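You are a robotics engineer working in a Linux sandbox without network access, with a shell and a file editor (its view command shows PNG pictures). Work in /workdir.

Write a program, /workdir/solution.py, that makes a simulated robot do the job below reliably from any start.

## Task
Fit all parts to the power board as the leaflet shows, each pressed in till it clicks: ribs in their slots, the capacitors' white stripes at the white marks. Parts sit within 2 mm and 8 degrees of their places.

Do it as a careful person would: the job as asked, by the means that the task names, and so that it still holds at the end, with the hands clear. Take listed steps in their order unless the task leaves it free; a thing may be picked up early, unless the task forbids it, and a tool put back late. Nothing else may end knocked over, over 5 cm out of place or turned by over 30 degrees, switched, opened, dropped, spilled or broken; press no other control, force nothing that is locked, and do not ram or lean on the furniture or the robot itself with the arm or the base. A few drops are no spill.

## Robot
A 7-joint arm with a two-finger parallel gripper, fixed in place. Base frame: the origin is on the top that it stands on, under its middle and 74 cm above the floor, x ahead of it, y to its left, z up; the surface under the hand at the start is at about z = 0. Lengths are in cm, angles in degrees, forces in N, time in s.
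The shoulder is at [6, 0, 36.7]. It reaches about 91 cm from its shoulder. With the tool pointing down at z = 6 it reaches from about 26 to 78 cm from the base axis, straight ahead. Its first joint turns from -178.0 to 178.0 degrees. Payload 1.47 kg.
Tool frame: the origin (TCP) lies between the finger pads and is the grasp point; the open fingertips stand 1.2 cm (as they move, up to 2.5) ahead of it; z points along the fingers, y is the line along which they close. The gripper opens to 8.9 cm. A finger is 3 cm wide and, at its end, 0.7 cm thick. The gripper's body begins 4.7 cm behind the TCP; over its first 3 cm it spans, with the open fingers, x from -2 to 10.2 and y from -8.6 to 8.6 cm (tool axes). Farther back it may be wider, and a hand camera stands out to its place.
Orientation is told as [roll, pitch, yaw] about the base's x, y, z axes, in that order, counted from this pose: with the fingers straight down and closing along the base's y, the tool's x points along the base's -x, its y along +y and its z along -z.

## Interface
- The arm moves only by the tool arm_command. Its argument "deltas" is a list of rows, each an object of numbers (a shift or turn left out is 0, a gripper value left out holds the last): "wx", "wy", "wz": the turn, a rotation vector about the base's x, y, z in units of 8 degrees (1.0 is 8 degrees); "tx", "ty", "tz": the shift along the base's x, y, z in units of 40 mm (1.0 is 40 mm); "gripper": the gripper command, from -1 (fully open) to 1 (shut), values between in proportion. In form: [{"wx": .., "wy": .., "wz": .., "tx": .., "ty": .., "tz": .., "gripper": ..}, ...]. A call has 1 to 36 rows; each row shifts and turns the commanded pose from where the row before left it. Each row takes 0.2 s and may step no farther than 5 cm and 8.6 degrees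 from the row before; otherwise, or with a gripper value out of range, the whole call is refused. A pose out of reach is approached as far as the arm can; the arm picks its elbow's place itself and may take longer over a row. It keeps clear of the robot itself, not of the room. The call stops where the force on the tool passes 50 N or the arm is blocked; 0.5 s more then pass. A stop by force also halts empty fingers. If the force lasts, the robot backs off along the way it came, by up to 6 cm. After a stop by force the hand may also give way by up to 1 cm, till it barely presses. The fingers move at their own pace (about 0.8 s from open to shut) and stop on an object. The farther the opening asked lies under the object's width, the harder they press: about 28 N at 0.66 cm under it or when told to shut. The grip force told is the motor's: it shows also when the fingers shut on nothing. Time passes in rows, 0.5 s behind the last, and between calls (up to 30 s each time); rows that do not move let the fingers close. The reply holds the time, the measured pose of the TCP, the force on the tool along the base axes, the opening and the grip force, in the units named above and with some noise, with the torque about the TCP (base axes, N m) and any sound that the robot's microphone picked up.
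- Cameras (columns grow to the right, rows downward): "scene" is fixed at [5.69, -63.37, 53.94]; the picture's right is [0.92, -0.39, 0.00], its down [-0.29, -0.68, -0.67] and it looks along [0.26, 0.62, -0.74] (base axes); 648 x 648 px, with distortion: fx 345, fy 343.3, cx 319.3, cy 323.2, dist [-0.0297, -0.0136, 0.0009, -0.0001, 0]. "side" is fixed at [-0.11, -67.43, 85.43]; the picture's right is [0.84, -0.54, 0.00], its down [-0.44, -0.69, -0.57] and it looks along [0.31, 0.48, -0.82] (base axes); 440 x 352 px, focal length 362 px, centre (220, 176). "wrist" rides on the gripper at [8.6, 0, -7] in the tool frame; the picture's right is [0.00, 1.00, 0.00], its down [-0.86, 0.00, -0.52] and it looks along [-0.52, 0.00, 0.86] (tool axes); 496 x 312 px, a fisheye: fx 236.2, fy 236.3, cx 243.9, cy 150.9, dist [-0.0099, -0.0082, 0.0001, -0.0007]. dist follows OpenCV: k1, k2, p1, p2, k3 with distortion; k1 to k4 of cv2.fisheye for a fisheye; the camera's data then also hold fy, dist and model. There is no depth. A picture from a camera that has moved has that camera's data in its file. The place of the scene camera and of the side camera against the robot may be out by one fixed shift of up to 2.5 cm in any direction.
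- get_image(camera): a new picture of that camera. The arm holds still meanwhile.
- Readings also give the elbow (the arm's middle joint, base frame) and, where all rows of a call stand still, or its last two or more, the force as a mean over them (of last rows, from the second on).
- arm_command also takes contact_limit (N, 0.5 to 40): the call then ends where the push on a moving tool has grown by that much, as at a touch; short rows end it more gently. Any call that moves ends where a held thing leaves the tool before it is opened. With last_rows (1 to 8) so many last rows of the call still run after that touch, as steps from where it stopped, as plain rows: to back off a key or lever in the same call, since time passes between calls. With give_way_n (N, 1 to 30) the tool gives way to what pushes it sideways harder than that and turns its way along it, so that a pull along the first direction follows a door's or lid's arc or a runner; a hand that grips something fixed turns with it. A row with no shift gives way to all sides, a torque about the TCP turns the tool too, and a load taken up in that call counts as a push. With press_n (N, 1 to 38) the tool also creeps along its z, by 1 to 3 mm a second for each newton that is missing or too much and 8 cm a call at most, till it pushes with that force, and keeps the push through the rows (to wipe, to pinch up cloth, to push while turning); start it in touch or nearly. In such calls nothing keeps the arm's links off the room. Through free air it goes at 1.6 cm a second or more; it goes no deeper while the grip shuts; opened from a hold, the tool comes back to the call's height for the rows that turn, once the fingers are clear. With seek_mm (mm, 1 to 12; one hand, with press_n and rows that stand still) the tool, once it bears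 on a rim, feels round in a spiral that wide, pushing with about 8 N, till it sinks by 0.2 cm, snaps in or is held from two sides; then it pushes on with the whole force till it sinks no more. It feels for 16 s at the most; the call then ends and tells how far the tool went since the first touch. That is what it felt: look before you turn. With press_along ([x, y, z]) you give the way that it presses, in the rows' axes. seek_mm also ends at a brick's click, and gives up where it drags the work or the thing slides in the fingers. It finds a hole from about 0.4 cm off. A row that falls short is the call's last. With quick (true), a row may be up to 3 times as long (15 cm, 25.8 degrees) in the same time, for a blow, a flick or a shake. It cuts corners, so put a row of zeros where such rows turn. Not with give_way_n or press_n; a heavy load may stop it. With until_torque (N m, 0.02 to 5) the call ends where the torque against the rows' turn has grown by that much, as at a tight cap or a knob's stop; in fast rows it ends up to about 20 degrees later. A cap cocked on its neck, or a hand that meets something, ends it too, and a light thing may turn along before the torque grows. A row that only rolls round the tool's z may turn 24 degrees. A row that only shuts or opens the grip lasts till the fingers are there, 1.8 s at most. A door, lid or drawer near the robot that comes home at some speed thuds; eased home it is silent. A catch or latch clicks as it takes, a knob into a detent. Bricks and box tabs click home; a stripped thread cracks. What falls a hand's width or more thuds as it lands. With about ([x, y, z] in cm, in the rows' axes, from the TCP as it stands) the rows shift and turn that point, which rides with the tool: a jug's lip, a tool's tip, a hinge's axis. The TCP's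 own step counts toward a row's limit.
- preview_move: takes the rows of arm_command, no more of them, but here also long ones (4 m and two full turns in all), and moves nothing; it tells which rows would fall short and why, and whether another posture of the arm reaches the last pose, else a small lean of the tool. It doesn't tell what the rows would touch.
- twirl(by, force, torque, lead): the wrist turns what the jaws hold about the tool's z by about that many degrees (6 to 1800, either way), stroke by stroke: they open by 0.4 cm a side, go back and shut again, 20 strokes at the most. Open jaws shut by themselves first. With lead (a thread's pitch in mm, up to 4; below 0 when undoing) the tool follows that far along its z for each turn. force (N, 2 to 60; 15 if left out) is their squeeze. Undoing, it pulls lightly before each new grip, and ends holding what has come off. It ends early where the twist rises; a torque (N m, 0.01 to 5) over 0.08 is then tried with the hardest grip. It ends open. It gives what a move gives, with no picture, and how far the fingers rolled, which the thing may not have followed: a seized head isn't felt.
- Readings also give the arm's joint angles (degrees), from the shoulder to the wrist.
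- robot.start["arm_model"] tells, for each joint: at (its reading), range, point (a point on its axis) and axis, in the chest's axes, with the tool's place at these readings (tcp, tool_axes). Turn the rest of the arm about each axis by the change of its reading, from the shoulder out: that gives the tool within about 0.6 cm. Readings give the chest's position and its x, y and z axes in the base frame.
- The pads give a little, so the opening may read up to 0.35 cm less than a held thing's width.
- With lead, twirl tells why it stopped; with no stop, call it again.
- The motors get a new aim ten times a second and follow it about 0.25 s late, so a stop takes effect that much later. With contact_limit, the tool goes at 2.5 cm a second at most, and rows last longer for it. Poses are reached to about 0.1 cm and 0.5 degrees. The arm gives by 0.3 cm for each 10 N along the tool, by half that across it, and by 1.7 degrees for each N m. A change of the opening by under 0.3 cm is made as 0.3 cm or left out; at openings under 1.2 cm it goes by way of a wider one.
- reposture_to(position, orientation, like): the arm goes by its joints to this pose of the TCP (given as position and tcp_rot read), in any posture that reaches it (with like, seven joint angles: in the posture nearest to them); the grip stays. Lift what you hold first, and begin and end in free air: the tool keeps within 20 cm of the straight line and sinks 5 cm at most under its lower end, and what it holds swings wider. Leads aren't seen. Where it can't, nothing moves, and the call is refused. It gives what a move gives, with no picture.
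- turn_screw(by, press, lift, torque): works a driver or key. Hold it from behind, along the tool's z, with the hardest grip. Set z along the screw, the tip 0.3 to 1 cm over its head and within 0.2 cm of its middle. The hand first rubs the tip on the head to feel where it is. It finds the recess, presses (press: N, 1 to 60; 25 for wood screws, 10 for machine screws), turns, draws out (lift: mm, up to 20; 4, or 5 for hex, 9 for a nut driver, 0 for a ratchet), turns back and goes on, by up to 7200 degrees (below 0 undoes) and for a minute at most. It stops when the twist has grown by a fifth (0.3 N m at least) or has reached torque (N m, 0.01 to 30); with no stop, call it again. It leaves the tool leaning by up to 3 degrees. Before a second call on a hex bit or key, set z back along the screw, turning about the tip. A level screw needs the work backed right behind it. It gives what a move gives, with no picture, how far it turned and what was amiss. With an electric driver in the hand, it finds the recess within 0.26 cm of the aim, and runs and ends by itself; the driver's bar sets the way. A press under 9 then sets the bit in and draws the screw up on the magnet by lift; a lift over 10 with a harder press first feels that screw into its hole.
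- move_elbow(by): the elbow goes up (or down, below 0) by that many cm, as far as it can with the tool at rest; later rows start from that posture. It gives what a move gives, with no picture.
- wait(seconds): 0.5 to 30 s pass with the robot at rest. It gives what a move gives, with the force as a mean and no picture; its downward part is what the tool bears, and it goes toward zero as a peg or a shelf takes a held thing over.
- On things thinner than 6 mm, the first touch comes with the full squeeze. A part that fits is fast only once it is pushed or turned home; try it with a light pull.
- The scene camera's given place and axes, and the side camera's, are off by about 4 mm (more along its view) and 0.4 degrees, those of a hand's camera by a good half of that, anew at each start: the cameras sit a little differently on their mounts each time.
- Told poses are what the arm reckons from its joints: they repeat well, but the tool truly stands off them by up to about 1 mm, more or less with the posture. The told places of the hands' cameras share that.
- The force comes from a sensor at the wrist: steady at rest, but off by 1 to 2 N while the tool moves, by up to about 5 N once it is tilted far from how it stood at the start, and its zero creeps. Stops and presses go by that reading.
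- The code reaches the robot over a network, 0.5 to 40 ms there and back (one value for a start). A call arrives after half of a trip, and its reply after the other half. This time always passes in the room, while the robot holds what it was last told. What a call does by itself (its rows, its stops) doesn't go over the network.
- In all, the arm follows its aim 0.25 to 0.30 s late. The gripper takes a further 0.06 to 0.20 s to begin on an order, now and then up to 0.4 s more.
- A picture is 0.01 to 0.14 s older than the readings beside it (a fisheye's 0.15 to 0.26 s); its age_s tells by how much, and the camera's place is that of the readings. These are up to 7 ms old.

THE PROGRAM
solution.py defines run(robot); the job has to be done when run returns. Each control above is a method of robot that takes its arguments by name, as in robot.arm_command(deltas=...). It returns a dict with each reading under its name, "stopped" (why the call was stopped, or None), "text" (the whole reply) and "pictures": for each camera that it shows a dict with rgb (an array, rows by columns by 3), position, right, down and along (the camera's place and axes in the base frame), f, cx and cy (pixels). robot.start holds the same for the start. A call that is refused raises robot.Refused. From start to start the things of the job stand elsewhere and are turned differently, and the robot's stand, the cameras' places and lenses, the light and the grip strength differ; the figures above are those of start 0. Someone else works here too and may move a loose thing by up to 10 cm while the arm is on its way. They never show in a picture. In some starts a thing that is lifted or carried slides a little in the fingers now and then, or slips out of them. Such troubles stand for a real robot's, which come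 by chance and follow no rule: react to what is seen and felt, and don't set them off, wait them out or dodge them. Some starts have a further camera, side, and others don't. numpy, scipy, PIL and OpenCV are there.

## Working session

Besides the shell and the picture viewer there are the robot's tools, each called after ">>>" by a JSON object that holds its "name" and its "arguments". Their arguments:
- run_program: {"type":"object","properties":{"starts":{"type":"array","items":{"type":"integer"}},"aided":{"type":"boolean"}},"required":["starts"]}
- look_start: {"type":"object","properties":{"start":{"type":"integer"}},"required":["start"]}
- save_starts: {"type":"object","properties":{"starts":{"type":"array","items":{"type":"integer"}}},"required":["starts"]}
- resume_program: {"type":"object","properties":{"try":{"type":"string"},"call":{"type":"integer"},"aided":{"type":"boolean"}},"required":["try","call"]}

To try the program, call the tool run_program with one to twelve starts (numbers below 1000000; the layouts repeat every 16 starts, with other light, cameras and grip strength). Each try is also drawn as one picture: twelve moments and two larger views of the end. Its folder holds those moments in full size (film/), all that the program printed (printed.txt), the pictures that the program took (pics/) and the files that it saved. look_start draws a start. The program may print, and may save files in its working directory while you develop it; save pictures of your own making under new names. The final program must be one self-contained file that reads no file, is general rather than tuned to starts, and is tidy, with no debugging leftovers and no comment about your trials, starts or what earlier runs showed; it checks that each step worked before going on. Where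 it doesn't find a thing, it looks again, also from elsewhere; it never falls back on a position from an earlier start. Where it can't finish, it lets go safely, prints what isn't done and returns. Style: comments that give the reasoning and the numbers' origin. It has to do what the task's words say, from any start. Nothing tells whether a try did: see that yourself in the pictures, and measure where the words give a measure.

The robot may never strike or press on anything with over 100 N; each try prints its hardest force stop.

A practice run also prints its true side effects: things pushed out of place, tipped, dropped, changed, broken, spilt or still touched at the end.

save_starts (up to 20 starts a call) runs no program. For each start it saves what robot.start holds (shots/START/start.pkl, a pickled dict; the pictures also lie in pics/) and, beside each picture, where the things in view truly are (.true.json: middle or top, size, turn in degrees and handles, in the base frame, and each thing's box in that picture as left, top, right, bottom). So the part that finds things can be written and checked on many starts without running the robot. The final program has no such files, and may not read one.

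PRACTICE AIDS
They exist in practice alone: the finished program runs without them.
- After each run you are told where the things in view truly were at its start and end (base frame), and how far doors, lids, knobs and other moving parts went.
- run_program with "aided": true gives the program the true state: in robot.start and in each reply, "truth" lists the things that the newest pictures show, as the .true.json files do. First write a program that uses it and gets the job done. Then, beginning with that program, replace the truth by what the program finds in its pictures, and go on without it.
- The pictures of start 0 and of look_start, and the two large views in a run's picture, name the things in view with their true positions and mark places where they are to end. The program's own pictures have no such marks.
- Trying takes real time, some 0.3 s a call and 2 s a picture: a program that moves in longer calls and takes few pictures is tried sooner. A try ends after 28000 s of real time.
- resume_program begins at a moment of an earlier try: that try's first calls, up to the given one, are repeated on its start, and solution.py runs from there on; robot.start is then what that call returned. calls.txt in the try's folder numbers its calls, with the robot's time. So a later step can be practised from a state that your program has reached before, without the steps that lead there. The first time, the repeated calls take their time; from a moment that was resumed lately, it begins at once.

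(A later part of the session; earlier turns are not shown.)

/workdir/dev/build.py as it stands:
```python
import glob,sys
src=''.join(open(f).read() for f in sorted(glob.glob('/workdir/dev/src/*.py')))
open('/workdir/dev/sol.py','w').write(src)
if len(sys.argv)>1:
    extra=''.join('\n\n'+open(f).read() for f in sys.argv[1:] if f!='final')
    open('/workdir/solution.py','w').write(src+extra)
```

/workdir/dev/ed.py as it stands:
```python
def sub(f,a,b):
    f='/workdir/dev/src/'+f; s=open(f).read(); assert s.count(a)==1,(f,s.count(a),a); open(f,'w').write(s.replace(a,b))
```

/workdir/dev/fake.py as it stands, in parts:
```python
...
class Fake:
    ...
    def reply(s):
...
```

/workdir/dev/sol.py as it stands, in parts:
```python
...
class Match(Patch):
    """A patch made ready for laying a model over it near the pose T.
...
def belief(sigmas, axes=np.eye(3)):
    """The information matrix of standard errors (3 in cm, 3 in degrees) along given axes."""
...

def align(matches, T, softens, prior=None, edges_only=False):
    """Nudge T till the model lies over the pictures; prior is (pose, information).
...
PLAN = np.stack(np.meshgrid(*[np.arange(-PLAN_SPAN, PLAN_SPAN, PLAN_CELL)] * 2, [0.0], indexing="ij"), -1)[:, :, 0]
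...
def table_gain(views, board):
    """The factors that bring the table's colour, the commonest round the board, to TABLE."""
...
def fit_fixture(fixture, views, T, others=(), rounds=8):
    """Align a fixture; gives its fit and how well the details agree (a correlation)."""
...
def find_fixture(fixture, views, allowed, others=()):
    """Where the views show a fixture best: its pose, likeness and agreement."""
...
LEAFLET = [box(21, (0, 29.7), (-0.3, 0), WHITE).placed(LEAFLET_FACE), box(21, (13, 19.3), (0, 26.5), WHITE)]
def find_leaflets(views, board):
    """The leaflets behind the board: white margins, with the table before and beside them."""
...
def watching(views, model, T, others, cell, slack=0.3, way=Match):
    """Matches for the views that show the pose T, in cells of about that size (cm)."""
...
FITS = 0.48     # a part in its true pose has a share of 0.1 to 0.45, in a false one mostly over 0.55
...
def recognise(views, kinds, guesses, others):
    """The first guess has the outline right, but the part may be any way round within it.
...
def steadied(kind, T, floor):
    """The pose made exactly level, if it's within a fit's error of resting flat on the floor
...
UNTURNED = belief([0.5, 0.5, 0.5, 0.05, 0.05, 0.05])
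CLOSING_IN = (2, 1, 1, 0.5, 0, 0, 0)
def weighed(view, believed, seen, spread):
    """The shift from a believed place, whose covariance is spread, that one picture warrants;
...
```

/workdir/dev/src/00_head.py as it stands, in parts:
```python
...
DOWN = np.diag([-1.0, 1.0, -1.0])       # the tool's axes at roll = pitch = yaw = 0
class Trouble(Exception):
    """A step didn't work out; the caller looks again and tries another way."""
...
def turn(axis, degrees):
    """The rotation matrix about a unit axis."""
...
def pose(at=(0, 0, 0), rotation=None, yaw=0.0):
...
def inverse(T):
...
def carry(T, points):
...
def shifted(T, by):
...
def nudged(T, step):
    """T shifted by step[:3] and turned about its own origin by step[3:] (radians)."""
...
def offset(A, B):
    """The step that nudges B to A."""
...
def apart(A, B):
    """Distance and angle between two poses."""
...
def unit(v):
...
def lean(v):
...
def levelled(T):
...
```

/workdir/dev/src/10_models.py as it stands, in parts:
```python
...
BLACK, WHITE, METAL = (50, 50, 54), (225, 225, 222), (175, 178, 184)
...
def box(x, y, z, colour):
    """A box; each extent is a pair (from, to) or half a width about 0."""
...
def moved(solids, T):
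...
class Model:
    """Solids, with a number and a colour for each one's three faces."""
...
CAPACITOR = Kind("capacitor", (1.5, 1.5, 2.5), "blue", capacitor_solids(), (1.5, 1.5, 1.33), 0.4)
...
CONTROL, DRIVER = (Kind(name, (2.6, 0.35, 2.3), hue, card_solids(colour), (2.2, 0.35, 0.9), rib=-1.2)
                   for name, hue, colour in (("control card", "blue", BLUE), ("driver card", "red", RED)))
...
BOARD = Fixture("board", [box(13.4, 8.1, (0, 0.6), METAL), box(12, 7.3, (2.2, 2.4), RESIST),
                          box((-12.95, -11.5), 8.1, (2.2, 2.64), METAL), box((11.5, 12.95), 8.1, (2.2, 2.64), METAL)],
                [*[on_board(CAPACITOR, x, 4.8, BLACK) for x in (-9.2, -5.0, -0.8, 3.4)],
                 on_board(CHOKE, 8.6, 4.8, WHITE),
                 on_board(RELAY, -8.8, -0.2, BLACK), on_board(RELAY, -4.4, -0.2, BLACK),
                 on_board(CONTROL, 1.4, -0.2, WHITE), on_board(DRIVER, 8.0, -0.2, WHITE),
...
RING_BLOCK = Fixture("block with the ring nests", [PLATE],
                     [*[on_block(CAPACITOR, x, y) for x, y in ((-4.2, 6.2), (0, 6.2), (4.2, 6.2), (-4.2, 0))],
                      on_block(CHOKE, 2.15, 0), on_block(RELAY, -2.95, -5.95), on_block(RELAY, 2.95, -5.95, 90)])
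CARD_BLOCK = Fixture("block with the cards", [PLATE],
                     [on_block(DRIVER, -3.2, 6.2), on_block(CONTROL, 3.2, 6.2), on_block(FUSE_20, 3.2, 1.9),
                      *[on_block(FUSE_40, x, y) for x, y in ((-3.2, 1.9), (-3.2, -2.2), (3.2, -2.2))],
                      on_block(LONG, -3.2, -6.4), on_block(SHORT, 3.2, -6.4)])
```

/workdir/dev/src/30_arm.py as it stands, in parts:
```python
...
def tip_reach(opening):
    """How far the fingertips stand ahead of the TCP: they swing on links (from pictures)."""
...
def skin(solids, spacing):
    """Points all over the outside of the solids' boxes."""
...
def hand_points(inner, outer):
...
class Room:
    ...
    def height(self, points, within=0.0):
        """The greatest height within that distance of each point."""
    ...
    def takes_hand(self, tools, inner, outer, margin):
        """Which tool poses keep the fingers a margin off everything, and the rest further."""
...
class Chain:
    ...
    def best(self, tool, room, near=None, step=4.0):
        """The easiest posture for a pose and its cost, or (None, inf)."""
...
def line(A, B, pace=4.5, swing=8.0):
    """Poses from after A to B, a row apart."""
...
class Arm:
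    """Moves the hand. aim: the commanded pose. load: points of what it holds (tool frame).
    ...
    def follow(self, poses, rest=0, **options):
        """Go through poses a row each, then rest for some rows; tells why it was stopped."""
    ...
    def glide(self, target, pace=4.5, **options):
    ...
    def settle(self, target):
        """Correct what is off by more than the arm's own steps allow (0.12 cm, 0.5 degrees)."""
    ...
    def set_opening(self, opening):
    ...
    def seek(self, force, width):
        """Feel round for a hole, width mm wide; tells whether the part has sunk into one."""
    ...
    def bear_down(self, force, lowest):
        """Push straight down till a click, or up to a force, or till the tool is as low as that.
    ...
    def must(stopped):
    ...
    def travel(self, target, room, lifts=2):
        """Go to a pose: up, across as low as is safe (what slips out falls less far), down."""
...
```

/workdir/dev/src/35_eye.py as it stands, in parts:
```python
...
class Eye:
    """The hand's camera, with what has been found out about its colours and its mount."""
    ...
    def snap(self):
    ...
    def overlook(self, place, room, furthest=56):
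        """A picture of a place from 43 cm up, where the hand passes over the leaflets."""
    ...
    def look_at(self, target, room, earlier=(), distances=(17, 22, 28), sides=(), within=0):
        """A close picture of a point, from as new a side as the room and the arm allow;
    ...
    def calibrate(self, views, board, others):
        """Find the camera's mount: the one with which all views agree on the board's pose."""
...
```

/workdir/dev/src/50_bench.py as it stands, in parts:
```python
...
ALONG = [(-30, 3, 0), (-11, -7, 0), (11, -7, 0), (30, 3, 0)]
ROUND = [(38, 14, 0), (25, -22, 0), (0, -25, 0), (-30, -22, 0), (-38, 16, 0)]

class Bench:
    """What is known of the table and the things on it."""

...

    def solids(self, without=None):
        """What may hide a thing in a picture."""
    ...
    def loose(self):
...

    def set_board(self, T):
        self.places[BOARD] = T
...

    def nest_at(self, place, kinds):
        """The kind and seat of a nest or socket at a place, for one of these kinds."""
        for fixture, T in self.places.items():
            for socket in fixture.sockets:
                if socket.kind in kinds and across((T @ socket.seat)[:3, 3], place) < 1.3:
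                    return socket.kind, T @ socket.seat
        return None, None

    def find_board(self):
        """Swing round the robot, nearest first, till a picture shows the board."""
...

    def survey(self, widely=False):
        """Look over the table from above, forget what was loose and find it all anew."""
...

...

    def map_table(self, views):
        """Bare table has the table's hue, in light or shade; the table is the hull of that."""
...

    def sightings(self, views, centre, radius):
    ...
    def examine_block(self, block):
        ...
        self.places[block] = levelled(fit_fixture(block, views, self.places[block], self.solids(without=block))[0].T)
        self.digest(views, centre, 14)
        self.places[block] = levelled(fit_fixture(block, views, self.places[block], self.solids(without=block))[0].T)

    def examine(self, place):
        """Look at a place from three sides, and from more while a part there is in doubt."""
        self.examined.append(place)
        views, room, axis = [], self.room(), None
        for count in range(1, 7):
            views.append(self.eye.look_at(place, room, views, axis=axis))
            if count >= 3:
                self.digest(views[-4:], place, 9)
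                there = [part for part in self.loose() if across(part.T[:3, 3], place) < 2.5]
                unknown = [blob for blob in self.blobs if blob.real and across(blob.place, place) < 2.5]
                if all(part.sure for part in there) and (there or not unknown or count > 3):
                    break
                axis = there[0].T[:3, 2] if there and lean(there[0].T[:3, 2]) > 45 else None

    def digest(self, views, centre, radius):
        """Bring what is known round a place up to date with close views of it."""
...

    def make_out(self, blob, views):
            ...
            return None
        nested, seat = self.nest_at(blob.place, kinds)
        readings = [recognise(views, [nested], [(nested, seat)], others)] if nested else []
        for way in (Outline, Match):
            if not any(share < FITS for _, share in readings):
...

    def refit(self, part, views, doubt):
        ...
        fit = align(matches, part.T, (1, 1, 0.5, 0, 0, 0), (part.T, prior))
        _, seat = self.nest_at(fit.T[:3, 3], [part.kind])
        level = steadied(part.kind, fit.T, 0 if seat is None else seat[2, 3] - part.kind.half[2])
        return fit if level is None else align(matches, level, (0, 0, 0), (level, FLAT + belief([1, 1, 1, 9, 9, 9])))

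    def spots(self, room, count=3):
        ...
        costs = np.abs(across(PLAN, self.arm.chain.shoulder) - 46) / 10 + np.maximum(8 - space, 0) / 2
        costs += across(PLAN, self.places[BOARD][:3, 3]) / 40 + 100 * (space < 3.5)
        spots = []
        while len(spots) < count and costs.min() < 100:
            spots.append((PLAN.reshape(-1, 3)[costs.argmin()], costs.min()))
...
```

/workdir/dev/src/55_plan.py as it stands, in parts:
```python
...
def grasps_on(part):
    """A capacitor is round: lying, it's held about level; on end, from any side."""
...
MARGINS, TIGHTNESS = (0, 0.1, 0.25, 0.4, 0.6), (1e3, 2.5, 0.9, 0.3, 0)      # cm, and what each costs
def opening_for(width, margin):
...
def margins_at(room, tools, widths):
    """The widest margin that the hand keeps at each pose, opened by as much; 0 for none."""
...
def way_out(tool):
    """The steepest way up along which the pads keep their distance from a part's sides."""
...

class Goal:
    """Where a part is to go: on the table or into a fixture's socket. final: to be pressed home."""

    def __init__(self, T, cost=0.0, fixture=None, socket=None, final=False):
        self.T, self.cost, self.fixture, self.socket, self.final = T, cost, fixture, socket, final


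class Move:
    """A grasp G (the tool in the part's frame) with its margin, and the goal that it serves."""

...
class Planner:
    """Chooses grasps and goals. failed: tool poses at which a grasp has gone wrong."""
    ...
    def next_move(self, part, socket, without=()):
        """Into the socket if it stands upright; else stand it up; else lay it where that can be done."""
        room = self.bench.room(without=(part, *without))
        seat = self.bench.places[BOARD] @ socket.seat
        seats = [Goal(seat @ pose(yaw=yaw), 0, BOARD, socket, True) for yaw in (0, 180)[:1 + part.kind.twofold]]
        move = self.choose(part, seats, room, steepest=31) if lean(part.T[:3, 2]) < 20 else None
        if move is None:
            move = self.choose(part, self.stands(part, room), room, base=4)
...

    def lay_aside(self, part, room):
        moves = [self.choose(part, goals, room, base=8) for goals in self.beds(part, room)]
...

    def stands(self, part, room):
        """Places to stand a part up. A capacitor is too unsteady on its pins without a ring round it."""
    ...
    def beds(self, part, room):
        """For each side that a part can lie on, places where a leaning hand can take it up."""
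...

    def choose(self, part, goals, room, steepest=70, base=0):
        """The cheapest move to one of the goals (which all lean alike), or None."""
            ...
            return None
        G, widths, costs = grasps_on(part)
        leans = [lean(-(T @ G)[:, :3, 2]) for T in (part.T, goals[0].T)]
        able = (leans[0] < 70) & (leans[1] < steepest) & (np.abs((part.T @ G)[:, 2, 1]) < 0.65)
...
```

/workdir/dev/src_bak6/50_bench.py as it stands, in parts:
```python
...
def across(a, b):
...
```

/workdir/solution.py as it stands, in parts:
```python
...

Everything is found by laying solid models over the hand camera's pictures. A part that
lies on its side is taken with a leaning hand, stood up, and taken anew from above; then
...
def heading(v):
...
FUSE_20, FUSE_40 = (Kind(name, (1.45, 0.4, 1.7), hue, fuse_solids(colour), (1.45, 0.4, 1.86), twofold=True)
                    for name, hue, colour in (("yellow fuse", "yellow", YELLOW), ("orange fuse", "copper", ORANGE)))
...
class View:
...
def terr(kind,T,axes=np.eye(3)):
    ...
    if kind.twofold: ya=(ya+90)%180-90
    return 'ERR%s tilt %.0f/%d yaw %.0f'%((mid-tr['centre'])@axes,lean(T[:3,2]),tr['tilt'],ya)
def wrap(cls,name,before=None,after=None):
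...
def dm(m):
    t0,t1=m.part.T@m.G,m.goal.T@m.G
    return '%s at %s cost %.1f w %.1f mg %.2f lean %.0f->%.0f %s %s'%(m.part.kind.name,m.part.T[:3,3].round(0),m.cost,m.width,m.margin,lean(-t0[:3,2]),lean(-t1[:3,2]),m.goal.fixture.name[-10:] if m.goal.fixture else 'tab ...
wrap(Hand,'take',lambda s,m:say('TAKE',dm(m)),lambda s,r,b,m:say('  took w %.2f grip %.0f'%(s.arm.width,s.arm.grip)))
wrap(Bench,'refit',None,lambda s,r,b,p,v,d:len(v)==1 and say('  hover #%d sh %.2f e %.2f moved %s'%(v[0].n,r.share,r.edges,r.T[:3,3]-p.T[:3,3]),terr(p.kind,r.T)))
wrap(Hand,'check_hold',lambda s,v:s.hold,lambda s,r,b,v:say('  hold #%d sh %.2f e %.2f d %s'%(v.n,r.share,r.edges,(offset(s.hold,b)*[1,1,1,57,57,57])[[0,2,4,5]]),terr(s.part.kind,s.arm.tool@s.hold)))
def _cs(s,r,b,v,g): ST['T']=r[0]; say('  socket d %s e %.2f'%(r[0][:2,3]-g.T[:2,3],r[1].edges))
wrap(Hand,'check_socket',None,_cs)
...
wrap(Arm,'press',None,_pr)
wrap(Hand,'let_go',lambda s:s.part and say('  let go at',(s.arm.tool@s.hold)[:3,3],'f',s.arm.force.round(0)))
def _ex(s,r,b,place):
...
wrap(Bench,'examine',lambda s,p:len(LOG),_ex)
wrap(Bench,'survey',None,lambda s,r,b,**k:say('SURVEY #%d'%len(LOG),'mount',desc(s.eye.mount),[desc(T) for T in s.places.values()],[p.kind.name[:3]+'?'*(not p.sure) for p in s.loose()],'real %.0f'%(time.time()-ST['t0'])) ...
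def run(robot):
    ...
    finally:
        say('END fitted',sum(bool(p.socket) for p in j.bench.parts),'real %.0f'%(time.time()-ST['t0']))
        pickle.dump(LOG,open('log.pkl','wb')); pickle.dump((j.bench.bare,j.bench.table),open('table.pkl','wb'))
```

```bash
cd /workdir/dev; cat > /tmp/e.py <<'E'
from ed import sub
s=open('src/50_bench.py').read()
a=s.index('    def survey(self, widely=False):'); b=s.index('    def map_table(self, views):')
s=s[:a]+'''    def overlook(self, board, places):
        places, room = carry(board, places), self.room()
        if across(places[0], self.arm.tool[:3, 3]) > across(places[-1], self.arm.tool[:3, 3]):
            places = places[::-1]
        return [self.eye.overlook(place, room) for place in places]

    def survey(self):
        """Find the board, the leaflets, the blocks and where parts seem to be. The camera's
        mount is measured now, while the board is bare and so just like its model."""
        board = self.find_board()
        views = self.overlook(board, ALONG)
        self.eye.gain = table_gain(views, board)
        for view in views:
            view.gain = self.eye.gain
        nearest = sorted(views, key=lambda view: apart(view.T, board)[0])[:2]
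        self.places[BOARD] = board = levelled(fit_fixture(BOARD, nearest, board)[0].T)
        leaflets = [T for T, contrast in find_leaflets(views, board) if contrast > 0.2]
        self.leaflets = [solid for T in leaflets for solid in moved(LEAFLET, T)]
        # The leaflets stand with their backs to a wall.
        back = max([carry(inverse(board), T[:3, 3])[1] for T in leaflets] + [12]) + 19.5
        self.wall = moved([box(110, (back, back + 8), (0, 90), WHITE)], board)
        blocks = self.take_stock(views)
        close, room = [], self.room()
        for x in (-5, 5, 5, -5):
            close.append(self.eye.look_at(carry(board, (x, 0, 3)), room, close, distances=(22, 27)))
        self.places[BOARD] = self.eye.calibrate(close, board, self.solids(without=BOARD))
        for view in views + close:
            view.T = view.told @ self.eye.mount
        self.blobs = self.sightings(views + close, board[:3, 3], 55)
        for block in blocks:
            self.examine_block(block)

    def search(self):
        """Look over the whole table again, for something that isn't where it was or is missing."""
        for block in self.take_stock(self.overlook(self.places[BOARD], ALONG + ROUND)):
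            self.examine_block(block)

    def take_stock(self, views):
        """Find the table, blobs and blocks in views from above; gives the blocks in new places."""
        board, fresh = self.places[BOARD], []
        x, y, _ = np.moveaxis(carry(inverse(board), PLAN), -1, 0)
        beside = (np.abs(x) < 45) & (y > -28) & (y < 18) & ((np.abs(x) > 18) | (y < -13))
        for block in (RING_BLOCK, CARD_BLOCK):
            T, likeness, agreement = find_fixture(block, views, beside, self.solids(without=block))
            if likeness + agreement > 0.65 and (block not in self.places or apart(T, self.places[block])[0] > 1.5):
                self.places[block] = T
                fresh.insert(0, block)
            if block in self.places:
                beside &= across(PLAN, self.places[block][:3, 3]) > 12
        self.map_table(views)
        self.blobs, self.examined = self.sightings(views, board[:3, 3], 55), []
        return fresh

'''+s[b:]
a=s.index('    def set_board(self, T):'); b=s.index('    def nest_at(')
s=s[:a]+s[b:]
open('src/50_bench.py','w').write(s)
sub('50_bench.py','''        """The kind and seat of a nest or socket at a place, for one of these kinds."""
        for fixture, T in self.places.items():
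            for socket in fixture.sockets:
                if socket.kind in kinds and across((T @ socket.seat)[:3, 3], place) < 1.3:
                    return socket.kind, T @ socket.seat
        return None, None
''','''        """The nest or socket at a place, for one of these kinds, or None."""
        nests = (Goal(T @ socket.seat, 0, fixture, socket) for fixture, T in self.places.items()
                 for socket in fixture.sockets if socket.kind in kinds)
        return next((nest for nest in nests if across(nest.T[:3, 3], place) < 1.3), None)
''')
sub('50_bench.py','''        nested, seat = self.nest_at(blob.place, kinds)
        readings = [recognise(views, [nested], [(nested, seat)], others)] if nested else []
''','''        nest = self.nest_at(blob.place, kinds)
        readings = [recognise(views, [nest.socket.kind], [(nest.socket.kind, nest.T)], others)] if nest else []
''')
sub('50_bench.py','''        _, seat = self.nest_at(fit.T[:3, 3], [part.kind])
        level = steadied(part.kind, fit.T, 0 if seat is None else seat[2, 3] - part.kind.half[2])
''','''        nest = self.nest_at(fit.T[:3, 3], [part.kind])
        level = steadied(part.kind, fit.T, nest.socket.floor[2, 3] if nest else 0)
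''')
sub('50_bench.py','''        self.digest(views, centre, 14)
        self.places[block] = levelled(fit_fixture(block, views, self.places[block], self.solids(without=block))[0].T)
''','''        self.digest(views, centre, 14)
        self.places[block] = levelled(fit_fixture(block, views, self.places[block], self.solids(without=block))[0].T)
        for part in self.loose():
            if block is CARD_BLOCK and across(part.T[:3, 3], centre) < 9 and part.sure and lean(part.T[:3, 2]) < 1:
                part.studied = True
''')
sub('50_bench.py','''        views, room, axis = [], self.room(), None
        for count in range(1, 7):
            views.append(self.eye.look_at(place, room, views, axis=axis))
            if count >= 3:
                self.digest(views[-4:], place, 9)
                there = [part for part in self.loose() if across(part.T[:3, 3], place) < 2.5]
                unknown = [blob for blob in self.blobs if blob.real and across(blob.place, place) < 2.5]
                if all(part.sure for part in there) and (there or not unknown or count > 3):
                    break
                axis = there[0].T[:3, 2] if there and lean(there[0].T[:3, 2]) > 45 else None
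''','''        views, room, ends = [], self.room(), ()
        for count in range(1, 7):
            views.append(self.eye.look_at(place, room, views, sides=ends, within=44))
            if count >= 3:
                self.digest(views[-4:], place, 9)
                there = [part for part in self.loose() if across(part.T[:3, 3], place) < 2.5]
                unknown = [blob for blob in self.blobs if blob.real and across(blob.place, place) < 2.5]
                if all(part.sure for part in there) and (there or not unknown or count > 3):
                    break
                # Which way round a part lies shows best at its ends.
                ends = [sign * part.T[:3, 2] for part in there if lean(part.T[:3, 2]) > 45 for sign in (-1, 1)]
        for part in there:
            part.studied = True

    def read_stripe(self, part):
        """An upright capacitor's pose, with its turn taken from a picture that faces the stripe."""
        facing = part.T[:3, :3] @ unit(Z - Y)
        view = self.eye.look_at(part.T[:3, 3], self.room(), sides=[facing], within=18)
        matches = watching([view], CAPACITOR, part.T, self.solids(without=part), 0.05, 0.5)
        spinning = belief([0.3, 0.3, 0.3, 0.05, 0.05, 30], part.T[:3, :3])
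        fits = [align(matches, T, CLOSING_IN[1:], (T, spinning)) for T in (part.T @ pose(yaw=yaw) for yaw in (0, -25, 25))]
        fit = min(fits, key=lambda fit: fit.left)
        if fit.share > FITS + 0.12:
            raise Trouble("the capacitor's stripe can't be made out")
        return pose(part.T[:3, 3], fit.T[:3, :3])
''')
sub('50_bench.py','''        costs += across(PLAN, self.places[BOARD][:3, 3]) / 40 + 100 * (space < 3.5)
''','''        costs += across(PLAN, self.places[BOARD][:3, 3]) / 40 + 100 * (space < 3.5)
        costs += np.maximum(carry(inverse(self.places[BOARD]), PLAN)[..., 1], 0) / 10     # towards the leaflets
''')
sub('50_bench.py','''class Bench:
''','''class Goal:
    """Where a part is to go: on the table or into a fixture's socket. final: to be pressed home."""

    def __init__(self, T, cost=0.0, fixture=None, socket=None, final=False):
        self.T, self.cost, self.fixture, self.socket, self.final = T, cost, fixture, socket, final


class Bench:
''')
sub('55_plan.py','''class Goal:
    """Where a part is to go: on the table or into a fixture's socket. final: to be pressed home."""

    def __init__(self, T, cost=0.0, fixture=None, socket=None, final=False):
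        self.T, self.cost, self.fixture, self.socket, self.final = T, cost, fixture, socket, final


''','')
sub('55_plan.py','''        seat = self.bench.places[BOARD] @ socket.seat
        seats = [Goal(seat @ pose(yaw=yaw), 0, BOARD, socket, True) for yaw in (0, 180)[:1 + part.kind.twofold]]
        move = self.choose(part, seats, room, steepest=31) if lean(part.T[:3, 2]) < 20 else None
''','''        move = self.seat(part, socket, room) if lean(part.T[:3, 2]) < 20 else None
''')
sub('55_plan.py','''    def lay_aside(self, part, room):''','''    def seat(self, part, socket, room):
        seat = self.bench.places[BOARD] @ socket.seat
        seats = [Goal(seat @ pose(yaw=yaw), 0, BOARD, socket, True) for yaw in (0, 180)[:1 + part.kind.twofold]]
        return self.choose(part, seats, room, steepest=31)

    def parkings(self, part, hold, origin):
        """Goals at which a part that is in the hand can be got rid of, its old place first."""
        room, grasp = self.bench.room(), (inverse(hold)[None], np.round([self.bench.arm.width], 1), np.zeros(1))
        part.T = self.bench.arm.tool @ hold
        for goals in itertools.chain([[origin], self.stands(part, room)], self.beds(part, room)):
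            move = self.choose(part, goals, room, grasps=grasp)
            if move:
                yield move.goal

    def lay_aside(self, part, room):''')
sub('55_plan.py','''steepest=70, base=0):''','''steepest=70, base=0, grasps=None):''')
sub('55_plan.py','''        G, widths, costs = grasps_on(part)
        leans''','''        G, widths, costs = grasps or grasps_on(part)
        leans''')
E
PYTHONPATH=. python3 /tmp/e.py
cat > src/60_hand.py <<'E'


# ------------------------------------------------------------------------- handling

class Hand:
    """Takes, carries, sets down and presses. hold: the held part's pose in the tool frame.
    origin: where it was taken from."""

    def __init__(self, bench):
        self.bench, self.arm, self.eye = bench, bench.arm, bench.eye
        self.part = self.hold = self.width = self.origin = None

    def holds(self):
        return self.part is not None and self.arm.width > 0.5 * self.width

    def last_look(self, part):
        """The shift to where the part is seen from just over it; it may have been moved meanwhile."""
        view, others = self.eye.snap(), self.bench.solids(without=part)
        matches = watching([view], part.kind, part.T, others, 0.05, 0.6)
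        if not matches:
            return 0 * Z
        fit = align(matches, part.T, CLOSING_IN, (part.T, UNTURNED))
        shift, aside = weighed(view, part.T[:3, 3], fit.T[:3, 3], np.diag([0.15, 0.15, 0.04]) ** 2)
        # A part in its place gives a share under 0.55 and lies under 0.4 aside. One that
        # has been found there again after such a doubt just shows badly from here.
        lenience = 0.15 * part.doubted
        if fit.share > 0.6 + lenience or fit.edges < 0.38 - lenience or aside > 0.45 + lenience:
            part.doubted += 1
            raise Trouble("it isn't where it was")
        return shift * [1, 1, 0]

    def grasp(self, move):
        arm, bench, part = self.arm, self.bench, move.part
        tool = part.T @ move.G
        tips = carry(tool, hand_points(2.0, 2.0)[0])[:, 2].min()
        rise = max(3, carry(part.T, part.kind.corners)[..., 2].max() + 1 - tips) * way_out(tool)
        arm.opening = opening_for(move.width, move.margin)
        arm.travel(shifted(tool, rise), bench.room())
        part.T = shifted(part.T, self.last_look(part))
        tool = part.T @ move.G
        arm.must(arm.glide(shifted(tool, 0.8 * rise), rest=1))
        part.studied = False
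        if arm.glide(tool, pace=0.5, contact_limit=6, rest=1):
            raise Trouble("the fingers met something")
        arm.settle(tool)
        arm.set_opening(0)
        if abs(arm.width - move.width) > 0.3 + 0.03 * move.width:
            raise Trouble(f"the grip is {arm.width:.2f} wide, not {move.width:.2f}")
        # The pads centre it and square it up; what is off in their plane stays so.
        planned, axis = inverse(move.G), move.G[2, :3] * (part.kind is CAPACITOR)
        off = offset(inverse(arm.tool) @ part.T, planned)
        bench.parts.remove(part)
        self.part, self.width = part, arm.width
        self.set_hold(nudged(planned, off * [1, 0, 1, 0, 1, 0] + np.r_[0, 0, 0, axis * (axis @ off[3:])]))

    def take(self, move):
        arm, part = self.arm, move.part
        self.grasp(move)
        self.origin = self.bench.nest_at(part.T[:3, 3], [part.kind]) or Goal(part.T)
        self.origin.T = part.T
        if arm.glide(shifted(arm.aim, 2.4 * Z), pace=0.4, contact_limit=14, rest=1):
            raise Trouble("it doesn't come up freely")

    def set_hold(self, hold):
        self.hold, self.arm.load = hold, carry(hold, skin(self.part.kind.solids, 0.8))

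    def check_hold(self, view):
        """See how the part sits in the fingers: it may have slid down or tipped in the pads' plane.
        A single picture easily mistakes how it's tipped, so only a clear gain counts for that."""
        if not self.holds():
            raise Trouble("it has slipped out")
        kind, tool = self.part.kind, self.arm.tool
        T, axes, up = tool @ self.hold, tool[:3, :3], way_out(tool)
        matches = watching([view], kind, T, self.bench.solids(), 0.05, 1.2)
        starts = [shifted(T, -slide * up) for slide in (0, 0.8)]
        fit = min((align(matches, start, CLOSING_IN, (start, UNTURNED)) for start in starts), key=lambda fit: fit.left)
        tipped = align(matches, fit.T, CLOSING_IN, (fit.T, belief([0.5, 0.5, 0.5, 0.05, 15, 0.05], axes)))
        if apart(tipped.T, T)[1] > 7 and tipped.left < 0.8 * fit.left:
            fit = tipped
        spread = axes @ np.diag([0.1, 0.02, 0.1]) ** 2 @ axes.T + 0.25 ** 2 * np.outer(up, up)
        shift, aside = weighed(view, T[:3, 3], fit.T[:3, 3], spread)
        if fit.share < FITS + 0.12:
            self.set_hold(inverse(tool) @ pose(T[:3, 3] + shift, fit.T[:3, :3] if fit is tipped else T[:3, :3]))
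        return fit, tipped, aside

    def check_socket(self, view, goal):
        """The goal as this picture shows it, which cancels the arm's own error at this posture."""
        place, at = self.bench.places[goal.fixture], goal.socket.floor[:3, 3]
        near = Model(goal.fixture.frame + [solid for socket in goal.fixture.sockets
                                           if across(socket.floor[:3, 3], at) < 7.5 for solid in socket.solids])
        others = self.bench.solids(without=goal.fixture) + moved(self.part.kind.solids, self.arm.tool @ self.hold)
        match = Match(view, near, place, others, slack=0.5)
        fit = align([match], place, CLOSING_IN[1:], (place, belief([0.15, 0.15, 0.03, 0.05, 0.05, 0.3])), True)
        T = fit.T @ inverse(place) @ goal.T
        return shifted(goal.T, (T - goal.T)[:3, 3] * [1, 1, 0]), fit

    def approach(self, goal):
        """Bring the part down on its goal till it touches; gives the goal's pose as seen from there."""
        arm, room = self.arm, self.bench.room()
        rim = goal.socket.kind.depth if goal.socket else 0
        arm.travel(shifted(goal.T, (rim + 1.5) * Z) @ inverse(self.hold), room)
        for _ in range(3):
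            view, before, arm.zero = self.eye.snap(), self.hold, arm.force
            self.check_hold(view)
            T = self.check_socket(view, goal)[0] if goal.socket else goal.T
            shift, tip = apart(self.hold, before)
            if shift < 0.3 and tip < 4:
                break
            arm.must(arm.glide(shifted(T, (rim + 1.5) * Z) @ inverse(self.hold), rest=1))
        if not room.takes_hand((T @ inverse(self.hold))[None], self.width, self.width + 0.3, 0)[0]:
            raise Trouble("the way it sits in the fingers leaves them no room")
        over = shifted(T, (rim + 0.5) * Z) @ inverse(self.hold)
        if not arm.glide(over, pace=0.4, contact_limit=4, rest=1):
            arm.settle(over)
            arm.glide(shifted(arm.aim, -(rim + 1.3) * Z), pace=0.15, contact_limit=3)
        if not self.holds():
            raise Trouble("it has slipped out")
        return T

    def height_over(self, T):
        return (self.arm.tool @ self.hold)[2, 3] - T[2, 3]

    def enter(self, goal, force):
        """Bring the part into its socket or nest, or on to the table; gives the goal's true pose."""
        arm, kind = self.arm, self.part.kind
        for width in (3, 5, 7):
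            T = self.approach(goal)
            if goal.socket is None:
                down = self.height_over(T) < 0.8
            else:
                down = self.height_over(T) < kind.depth - kind.pins - 0.5 and not goal.final or arm.seek(force, width)
            if down:
                return T
            arm.must(arm.glide(shifted(arm.aim, (kind.depth + 1 - self.height_over(T)) * Z), pace=0.5))
        raise Trouble("it doesn't go down there")

    def set_down(self, goal):
        part = self.part
        part.T = self.enter(goal, 9)
        # What stands flat stays as it's put; a capacitor may lean in its nest, and anything may roll.
        part.studied = part.sure and goal.T[2, 2] > 0.99 and part.kind is not CAPACITOR
        part.doubted = 0
        self.let_go()

    def let_go(self):
        """Open as far as there is room, and rise."""
        arm = self.arm
        margin = margins_at(self.bench.room(), arm.tool[None], np.round([arm.width], 1))[0]
        arm.set_opening(opening_for(max(arm.width, arm.opening), margin))
        self.bench.parts += [self.part] if self.part else []
        self.part = arm.load = None
        arm.glide(shifted(arm.aim, 3.5 * way_out(arm.tool)), pace=0.8, rest=1)

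    def insert(self, goal):
        """Into the board's socket, and home. At 25 to 33 N a part slides in the grip; what
        needs more is pressed with the fingertips."""
        arm, part, clicks = self.arm, self.part, self.arm.clicks
        T = self.enter(goal, 14)
        if arm.clicks == clicks:
            arm.bear_down(38, (T @ inverse(self.hold))[2, 3] - 0.15)
        part.T = self.bench.places[BOARD] @ goal.socket.seat
        self.let_go()
        if arm.clicks == clicks:
            self.press_home(part)
        if arm.clicks == clicks:
            raise Trouble("it didn't click")
        part.socket = goal.socket

    def press_home(self, part):
        """Press on its top with the shut fingertips; a card's edge must lie across their seam."""
        arm, room = self.arm, self.bench.room(without=[part])
        top = carry(part.T, part.kind.half[2] * Z)
        yaws = (90, 270, 60, 120, 240, 300) if part.kind in (CONTROL, DRIVER) else range(0, 360, 30)
        tools = np.array([pose(top + tip_reach(0) * Z, part.T[:3, :3] @ turn(Z, yaw) @ DOWN) for yaw in yaws])
        costs = np.interp(margins_at(room, tools, np.zeros(len(tools))), MARGINS, TIGHTNESS)
        costs += [arm.chain.best(tool, room, arm.joints)[1] for tool in tools]
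        tool = tools[costs.argmin()]
        arm.set_opening(0)
        arm.travel(shifted(tool, 1.8 * Z), self.bench.room())
        arm.settle(shifted(tool, 1.8 * Z))
        arm.zero = arm.force
        if arm.glide(shifted(arm.aim, -2.2 * Z), pace=0.2, contact_limit=3):
            arm.bear_down(42, tool[2, 3] - 0.4)
        arm.glide(shifted(arm.aim, 3 * Z), pace=0.8, rest=1)

    def twist(self, move):
        """Turn a capacitor in its socket."""
        part = move.part
        self.grasp(move)
        part.T = pose(part.T[:3, 3], move.goal.T[:3, :3])
        self.arm.must(self.arm.follow(line(self.arm.aim, part.T @ inverse(self.hold), swing=2), rest=2))
        part.T = move.goal.T
        self.let_go()
E
cat > src/70_job.py <<'E'


# ------------------------------------------------------------------------------ job

REACH = 84      # no grasp is further than this from the base's axis


class Job:
    def __init__(self, robot):
        self.arm = Arm(robot)
        self.bench = Bench(self.arm, Eye(self.arm))
        self.planner, self.hand = Planner(self.bench), Hand(self.bench)

    def examine(self, place):
        try:
            self.bench.examine(place)
        except Trouble as trouble:
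            print("No close look:", trouble)

    def lead(self, kind):
        """The likeliest blob for a kind of part that hasn't been examined, or None."""
        bench, centre = self.bench, self.bench.places[BOARD][:3, 3]
        blobs = [blob for blob in bench.blobs if blob.hue == kind.hue and across(blob.place, 0 * Z) < REACH
                 and all(across(blob.place, place) > 3 for place in bench.examined)]
        return max(blobs, default=None,
                   key=lambda b: b.strength - across(b.place, centre) / 100 - max(b.place[2] - 3.5, 0) / 10)

    def choose(self, socket):
        """The best move towards filling a socket. It looks on while what it knows is awkward."""
        bench, kind, vain = self.bench, socket.kind, 0
        for _ in range(24):
            parts = [part for part in bench.loose() if part.kind is kind]
            moves = list(filter(None, (self.planner.next_move(part, socket) for part in parts)))
            move, blob = min(moves, key=lambda m: m.cost + 2 * (not m.part.sure), default=None), self.lead(kind)
            missing = sum(s.kind is kind for s in BOARD.sockets) - sum(part.kind is kind for part in bench.parts)
            if missing > 0 and blob and vain < 4 and (move is None or move.cost > 11 and blob.real):
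                self.examine(blob.place)
                vain += sum(part.kind is kind for part in bench.loose()) <= len(parts)
            elif move and move.part.studied:
                return move
            elif move:
                move.part.studied = True
                self.examine(move.part.T[:3, 3])
            elif parts:
                return self.make_room(parts, socket)
            else:
                bench.search()
                vain = 0
        raise Trouble("it's nowhere to be seen")

    def make_room(self, parts, socket):
        """A move that takes a neighbour out of the way of one of these parts."""
        bench = self.bench
        for part in parts:
            place = part.T[:3, 3]
            move = self.planner.next_move(part, socket, [b for b in bench.blobs if across(b.place, place) < 6])
            if move:
                return move
            for other in sorted(bench.loose(), key=lambda other: across(other.T[:3, 3], place))[1:]:
                if across(other.T[:3, 3], place) < 9 and self.planner.next_move(part, socket, [other]):
                    move = self.planner.lay_aside(other, bench.room(without=[other]))
                    if move:
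                        return move
        self.examine(parts[0].T[:3, 3])
        raise Trouble("the fingers can't get at it")

    def fill(self, socket):
        """Move after move till the socket holds its part."""
        bench, hand = self.bench, self.hand
        for _ in range(12):
            move = None
            try:
                move = self.choose(socket)
                if move.goal.final and socket.kind is CAPACITOR:
                    seen = bench.read_stripe(move.part)
                    move.G = inverse(seen) @ move.part.T @ move.G
                    move.part.T = seen
                hand.take(move)
                if move.goal.final:
                    hand.insert(move.goal)
                    return move.part
                hand.set_down(move.goal)
            except Trouble as trouble:
                print(f"{socket.kind.name}: {trouble}")
                if move:
                    self.recover(move)
        return None

    def recover(self, move):
        """Empty the hand safely and look at what has become of the part."""
        arm, bench, hand, part = self.arm, self.bench, self.hand, move.part
        if not part.studied:
            self.planner.failed.append((hand.origin.T if hand.part else part.T) @ move.G)
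        if hand.holds():
            arm.glide(shifted(arm.tool, 2 * Z), pace=0.5, contact_limit=10, rest=1)
            for goal in itertools.islice(self.planner.parkings(part, hand.hold, hand.origin), 3):
                try:
                    hand.set_down(goal)
                except Trouble as trouble:
                    print("Can't put it there:", trouble)
                if not hand.holds():
                    break
            else:
                arm.glide(shifted(arm.tool, -arm.tool[2, 3] * Z), pace=0.5, contact_limit=3)
        if hand.part:
            part.T = arm.tool @ hand.hold
            part.T[2, 3] = bench.room().height(part.T[:3, 3]) + part.kind.half.min()
        hand.let_go()
        part.sure, part.studied = part.sure and part.studied, False
        self.examine(part.T[:3, 3])

    def align_stripe(self, part):
        """Check a seated capacitor's stripe against the mark, and turn it if it's over 3.5 degrees off."""
        bench, seat = self.bench, part.T
        for _ in range(3):
            part.T = bench.read_stripe(part)
            if apart(part.T, seat)[1] < 3.5:
                return
            move = self.planner.seat(part, part.socket, bench.room(without=[part]))
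            if move:
                self.hand.twist(move)

    def run(self):
        self.bench.survey()
        for socket in BOARD.sockets:
            part = self.fill(socket)
            if part is None:
                print("Not done:", socket.kind.name)
                break
            if part.kind is CAPACITOR:
                self.align_stripe(part)
        self.arm.glide(shifted(self.arm.aim, 10 * Z))
E
python3 build.py; python3 -c "import sol"
```

```text
(no output)
```

```bash
cd /workdir/dev; cat > /tmp/e.py <<'E'
from ed import sub
sub('50_bench.py','''        for part in there:
            part.studied = True
''','''        for part in there:
            part.studied = True
            if part.kind is CAPACITOR and lean(part.T[:3, 2]) < 20:
                part.T = self.read_stripe(part) @ pose()
''')
s=open('src/50_bench.py').read()
a=s.index('    def read_stripe'); b=s.index('    def digest(')
s=s[:a]+'''    def read_stripe(self, part):
        """An upright capacitor's pose, with its turn taken from a picture that faces the stripe."""
        facing, views = part.T[:3, :3] @ unit(Z - Y), []
        spinning = belief([0.3, 0.3, 0.3, 0.05, 0.05, 30], part.T[:3, :3])
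        starts = [part.T @ pose(yaw=yaw) for yaw in (0, -25, 25)]
        for _ in range(3):
            views.append(self.eye.look_at(part.T[:3, 3], self.room(), views, sides=[facing], within=18))
            matches = watching(views[-1:], CAPACITOR, part.T, self.solids(without=part), 0.05, 0.5)
            fit = min((align(matches, T, CLOSING_IN[1:], (T, spinning)) for T in starts), key=lambda fit: fit.left)
            if fit.share < FITS:
                return pose(part.T[:3, 3], fit.T[:3, :3])
        raise Trouble("the capacitor's stripe can't be made out")

'''+s[b:]
s=s.replace('self.read_stripe(part) @ pose()','self.read_stripe(part)')
open('src/50_bench.py','w').write(s)
sub('70_job.py','''                if move.goal.final and socket.kind is CAPACITOR:
                    seen = bench.read_stripe(move.part)
                    move.G = inverse(seen) @ move.part.T @ move.G
                    move.part.T = seen
''','')
sub('70_job.py','''        bench, hand = self.bench, self.hand
        for _ in range(12):
            move = None''','''        hand = self.hand
        for _ in range(12):
            move = None''')
sub('70_job.py','''        if not part.studied:
            self.planner''','''        touched = not part.studied
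        if touched:
            self.planner''')
sub('70_job.py','part.sure, part.studied = part.sure and part.studied, False','part.sure, part.studied = part.sure and not touched, False')
sub('70_job.py','''        bench, seat = self.bench, part.T
        for _ in range(3):
            part.T = bench.read_stripe(part)
            if apart(part.T, seat)[1] < 3.5:
                return
            move = self.planner.seat(part, part.socket, bench.room(without=[part]))
            if move:
                self.hand.twist(move)
''','''        bench, seat = self.bench, part.T
        for _ in range(4):
            try:
                part.T = bench.read_stripe(part)
                if apart(part.T, seat)[1] < 3.5:
                    return
                move = self.planner.seat(part, part.socket, bench.room(without=[part]))
                if move:
                    self.hand.twist(move)
            except Trouble as trouble:
                print("capacitor:", trouble)
                self.hand.let_go()
''')
sub('60_hand.py','''        if abs(arm.width - move.width) > 0.3 + 0.03 * move.width:
            raise Trouble(f"the grip is {arm.width:.2f} wide, not {move.width:.2f}")
''','''        if abs(arm.width - move.width) > 0.3 + 0.03 * move.width:
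            gripped = arm.width
            arm.set_opening(max(opening_for(move.width, move.margin), gripped + 0.4))
            raise Trouble(f"the grip is {gripped:.2f} wide, not {move.width:.2f}")
''')
sub('60_hand.py','''        margin = margins_at(self.bench.room(), arm.tool[None], np.round([arm.width], 1))[0]
        arm.set_opening(opening_for(max(arm.width, arm.opening), margin))
        self.bench.parts += [self.part] if self.part else []
        self.part = arm.load = None
''','''        if self.part:
            margin = margins_at(self.bench.room(), arm.tool[None], np.round([arm.width], 1))[0]
            arm.set_opening(opening_for(arm.width, margin))
            self.bench.parts.append(self.part)
        self.part = arm.load = None
''')
E
PYTHONPATH=. python3 /tmp/e.py
cat > xlog.py <<'E'
import pickle, time, traceback, sys, builtins
np.set_printoptions(suppress=True,precision=2,linewidth=250)
LOG=[]; ST={'reply':{},'job':None,'truth':[],'t0':time.time(),'f':None}
def desc(T): return '%s%s'%(np.round(T[:3,3],2),np.round(Rotation.from_matrix(T[:3,:3]).as_euler('xyz',degrees=True),1))
def say(*a): builtins.print('%4.0f'%ST['reply'].get('time_s',0),*a,file=ST['f'],flush=True)
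def print(*a): say('!!',*a); ST['bad']=ST.get('bad',0)+1
_note=Arm.note
def note(self,reply):
    ST['reply']={k:v for k,v in reply.items() if k not in('pictures','truth')}; _note(self,reply)
    h=[l for l in reply['text'].splitlines() if l.startswith('heard')]
    if h and ST['f']: say('   ',h[0])
Arm.note=note
def state():
    j=ST['job']; b=j.bench; h=j.hand
    return dict(places={f.name:T for f,T in b.places.items()},parts=[(p.kind.name,p.T.copy(),p.sure,p.socket and BOARD.sockets.index(p.socket)) for p in b.parts],
      blobs=[(x.hue,x.place,x.strength,x.real) for x in b.blobs],held=h.part and h.part.kind.name,hold=h.hold,mount=b.eye.mount,gain=b.eye.gain,leaflets=[s.T for s in b.leaflets],wall=b.wall and b.wall[0].T,tool=j.arm.tool,joints=j.arm.joints)
def _logged(self):
    o=self.arm.robot.get_image(camera="wrist"); p=o["pictures"]["wrist"]; ST['truth']=o.get('truth',[])
    names=[f.name for f in traceback.extract_stack()[-8:-1] if f.name!='g']
    q=dict(p); q['rgb']=cv2.imencode('.png',p['rgb'])[1]
    LOG.append(('/'.join(names),q,ST['reply'],ST['truth'],state()))
    view=View(p,self.mount,self.gain); w=self.arm.width
    view.hand=moved(finger_solids(w,w)+bulk_solids(w)[:5],self.arm.tool); view.n=len(LOG)-1
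    return view
Eye.snap=_logged
def terr(kind,T,axes=np.eye(3)):
    c=[t for t in ST['truth'] if t['name']==kind.name]
    if not c: return ''
    tr=min(c,key=lambda t:np.linalg.norm(T[:3,3]-t['centre'])); mid=carry(T,(0,.1*(kind.rib is not None),0))
    ya=(heading(T[:3,0])-tr['yaw']+180)%360-180
    if kind.twofold: ya=(ya+90)%180-90
    return 'ERR%s tilt %.0f/%d yaw %.0f'%((mid-tr['centre'])@axes,lean(T[:3,2]),tr['tilt'],ya)
def wrap(cls,name,before=None,after=None):
    f=getattr(cls,name)
    def g(self,*a,**k):
        s=before(self,*a,**k) if before else None
        r=f(self,*a,**k)
        if after: after(self,r,s,*a,**k)
        return r
    setattr(cls,name,g)
def dm(m):
    t0,t1=m.part.T@m.G,m.goal.T@m.G
    return '%s at %s cost %.1f w %.1f mg %.2f lean %.0f->%.0f %s %s'%(m.part.kind.name,m.part.T[:3,3].round(0),m.cost,m.width,m.margin,lean(-t0[:3,2]),lean(-t1[:3,2]),m.goal.fixture.name[-10:] if m.goal.fixture else 'table%s'%m.goal.T[:2,3].round(0),'FINAL' if m.goal.final else 'up' if m.goal.T[2,2]>.9 else 'lying')
wrap(Hand,'grasp',lambda s,m:say('TAKE',dm(m)),lambda s,r,b,m:say('  took w %.2f grip %.0f'%(s.arm.width,s.arm.grip)))
wrap(Hand,'last_look',None,lambda s,r,b,p:say('  hover #%d moved %s'%(len(LOG)-1,r),terr(p.kind,shifted(p.T,r))))
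def _ch(s,r,b,v):
    f,t,aside=r
    say('  hold #%d sh %.2f e %.2f aside %.2f tip %.0f gain %.2f d %s'%(v.n,f.share,f.edges,aside,apart(t.T,s.arm.tool@b)[1],t.left/max(f.left,1e-6),(offset(s.hold,b)*[1,1,1,57,57,57])[[0,2,4]]),terr(s.part.kind,s.arm.tool@s.hold))
wrap(Hand,'check_hold',lambda s,v:s.hold,_ch)
def _cs(s,r,b,v,g): say('  socket d %s e %.2f'%(r[0][:2,3]-g.T[:2,3],r[1].edges))
wrap(Hand,'check_socket',None,_cs)
def off():
    h=ST['job'].hand; a=h.arm
    return 'f %s off %s'%((a.force-a.zero).round(0),(a.tool@h.hold)[:3,3]-ST['T'][:3,3] if h.part else a.tool[:3,3])
def _ap(s,r,b,g): ST['T']=r; say('  touch',off(),(s.arm.stopped or 'no stop')[:40])
wrap(Hand,'approach',None,_ap)
def _pr(s,r,b,force,**k):
    if k: say('  seek',k['seek_mm'],off(),(r or 'None')[17:75])
wrap(Arm,'press',None,_pr)
_fo=Arm.follow
def follow(self,*a,**k):
    r=_fo(self,*a,**k)
    if ST.get('bear') is not None: ST['bear'].append((self.force-self.zero,self.tool))
    return r
Arm.follow=follow
def _b0(s,*a): ST['bear']=[]; return s.tool
def _b1(s,r,b,force,low):
    tr,ST['bear']=ST['bear'],None
    say('  bear','' if ST['job'].hand.part else 'TIP',' '.join('%.0f@%.2f'%(f[2],T[2,3]-low) for f,T in tr),'side N %.0f drift %.2f rot %.1f'%(max(np.hypot(*f[:2]) for f,T in tr),max(across(T[:3,3],b[:3,3]) for f,T in tr),max(apart(T,b)[1] for f,T in tr)))
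wrap(Arm,'bear_down',_b0,_b1)
wrap(Hand,'let_go',lambda s:s.part and say('  let go at',(s.arm.tool@s.hold)[:3,3],'f',s.arm.force.round(0)))
def _ex(s,r,b,place):
    say('EXAMINE',np.round(place),'#%d-%d'%(b,len(LOG)-1),' | '.join('%s%s %s'%(p.kind.name[:5],'' if p.sure else '?',terr(p.kind,p.T)) for p in s.loose() if across(p.T[:3,3],place)<3),[(x.hue[:3],round(float(x.strength),2)) for x in s.blobs if x.real and across(x.place,place)<8])
wrap(Bench,'examine',lambda s,p:len(LOG),_ex)
wrap(Bench,'read_stripe',None,lambda s,r,b,p:say('  stripe #%d turned %.1f'%(len(LOG)-1,apart(r,p.T)[1]),terr(p.kind,r)))
def _sv(s,r,b): say('SURVEY #%d'%len(LOG),'mount',desc(s.eye.mount),[desc(T) for T in s.places.values()],'leaf',[desc(x.T) for x in s.leaflets[1::2]],[p.kind.name[:3]+'?'*(not p.sure) for p in s.loose()],'real %.0f'%(time.time()-ST['t0']))
wrap(Bench,'survey',None,_sv); wrap(Bench,'search',None,_sv)
def _fill(s,r,b,so):
    if len(LOG)>900 or ST['reply']['time_s']>4000: raise RuntimeError('too long')
wrap(Job,'examine',None,_fill)
def run(robot):
    ST['f']=open('log.txt','w'); ST['job']=j=Job(robot); ST['t0']=time.time()
    try: j.run()
    except BaseException: say(traceback.format_exc()[-1500:]); builtins.print('CRASH')
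    finally:
        m='END fitted %d troubles %d sim %.0f real %.0f'%(sum(bool(p.socket) for p in j.bench.parts),ST.get('bad',0),ST['reply']['time_s'],time.time()-ST['t0']); say(m); builtins.print(m)
        pickle.dump(LOG,open('log.pkl','wb')); pickle.dump((j.bench.bare,j.bench.table),open('table.pkl','wb'))
E
cat > xa.py <<'E'
# experiment: one capacitor inserted 10 deg off (twist test), then cards and two fuses; cards pressed by fingertip
_rs=Bench.read_stripe
def rs(self,p):
    T=_rs(self,p)
    return T if p.socket else T@pose(yaw=10)
Bench.read_stripe=rs
_bd=Arm.bear_down
def bd(self,force,low):
    h=ST['job'].hand
    if h.part and h.part.kind in(CONTROL,FUSE_20): return
    _bd(self,force,low)
Arm.bear_down=bd
def jrun(self):
    self.bench.survey()
    for n in (0,7,8,9,10):
        part=self.fill(BOARD.sockets[n])
        if part and part.kind is CAPACITOR: self.align_stripe(part)
    self.bench.eye.look_at(carry(self.bench.places[BOARD],(0,0,3)),self.bench.room(),distances=(24,28))
    for p in self.bench.parts:
        if p.socket: say('FINAL',p.kind.name,terr(p.kind,self.bench.places[BOARD]@p.socket.seat))
Job.run=jrun
E
python3 build.py xlog.py xa.py; python3 -c "
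import runpy; runpy.run_path('/workdir/solution.py')"
```

```text
(no output)
```

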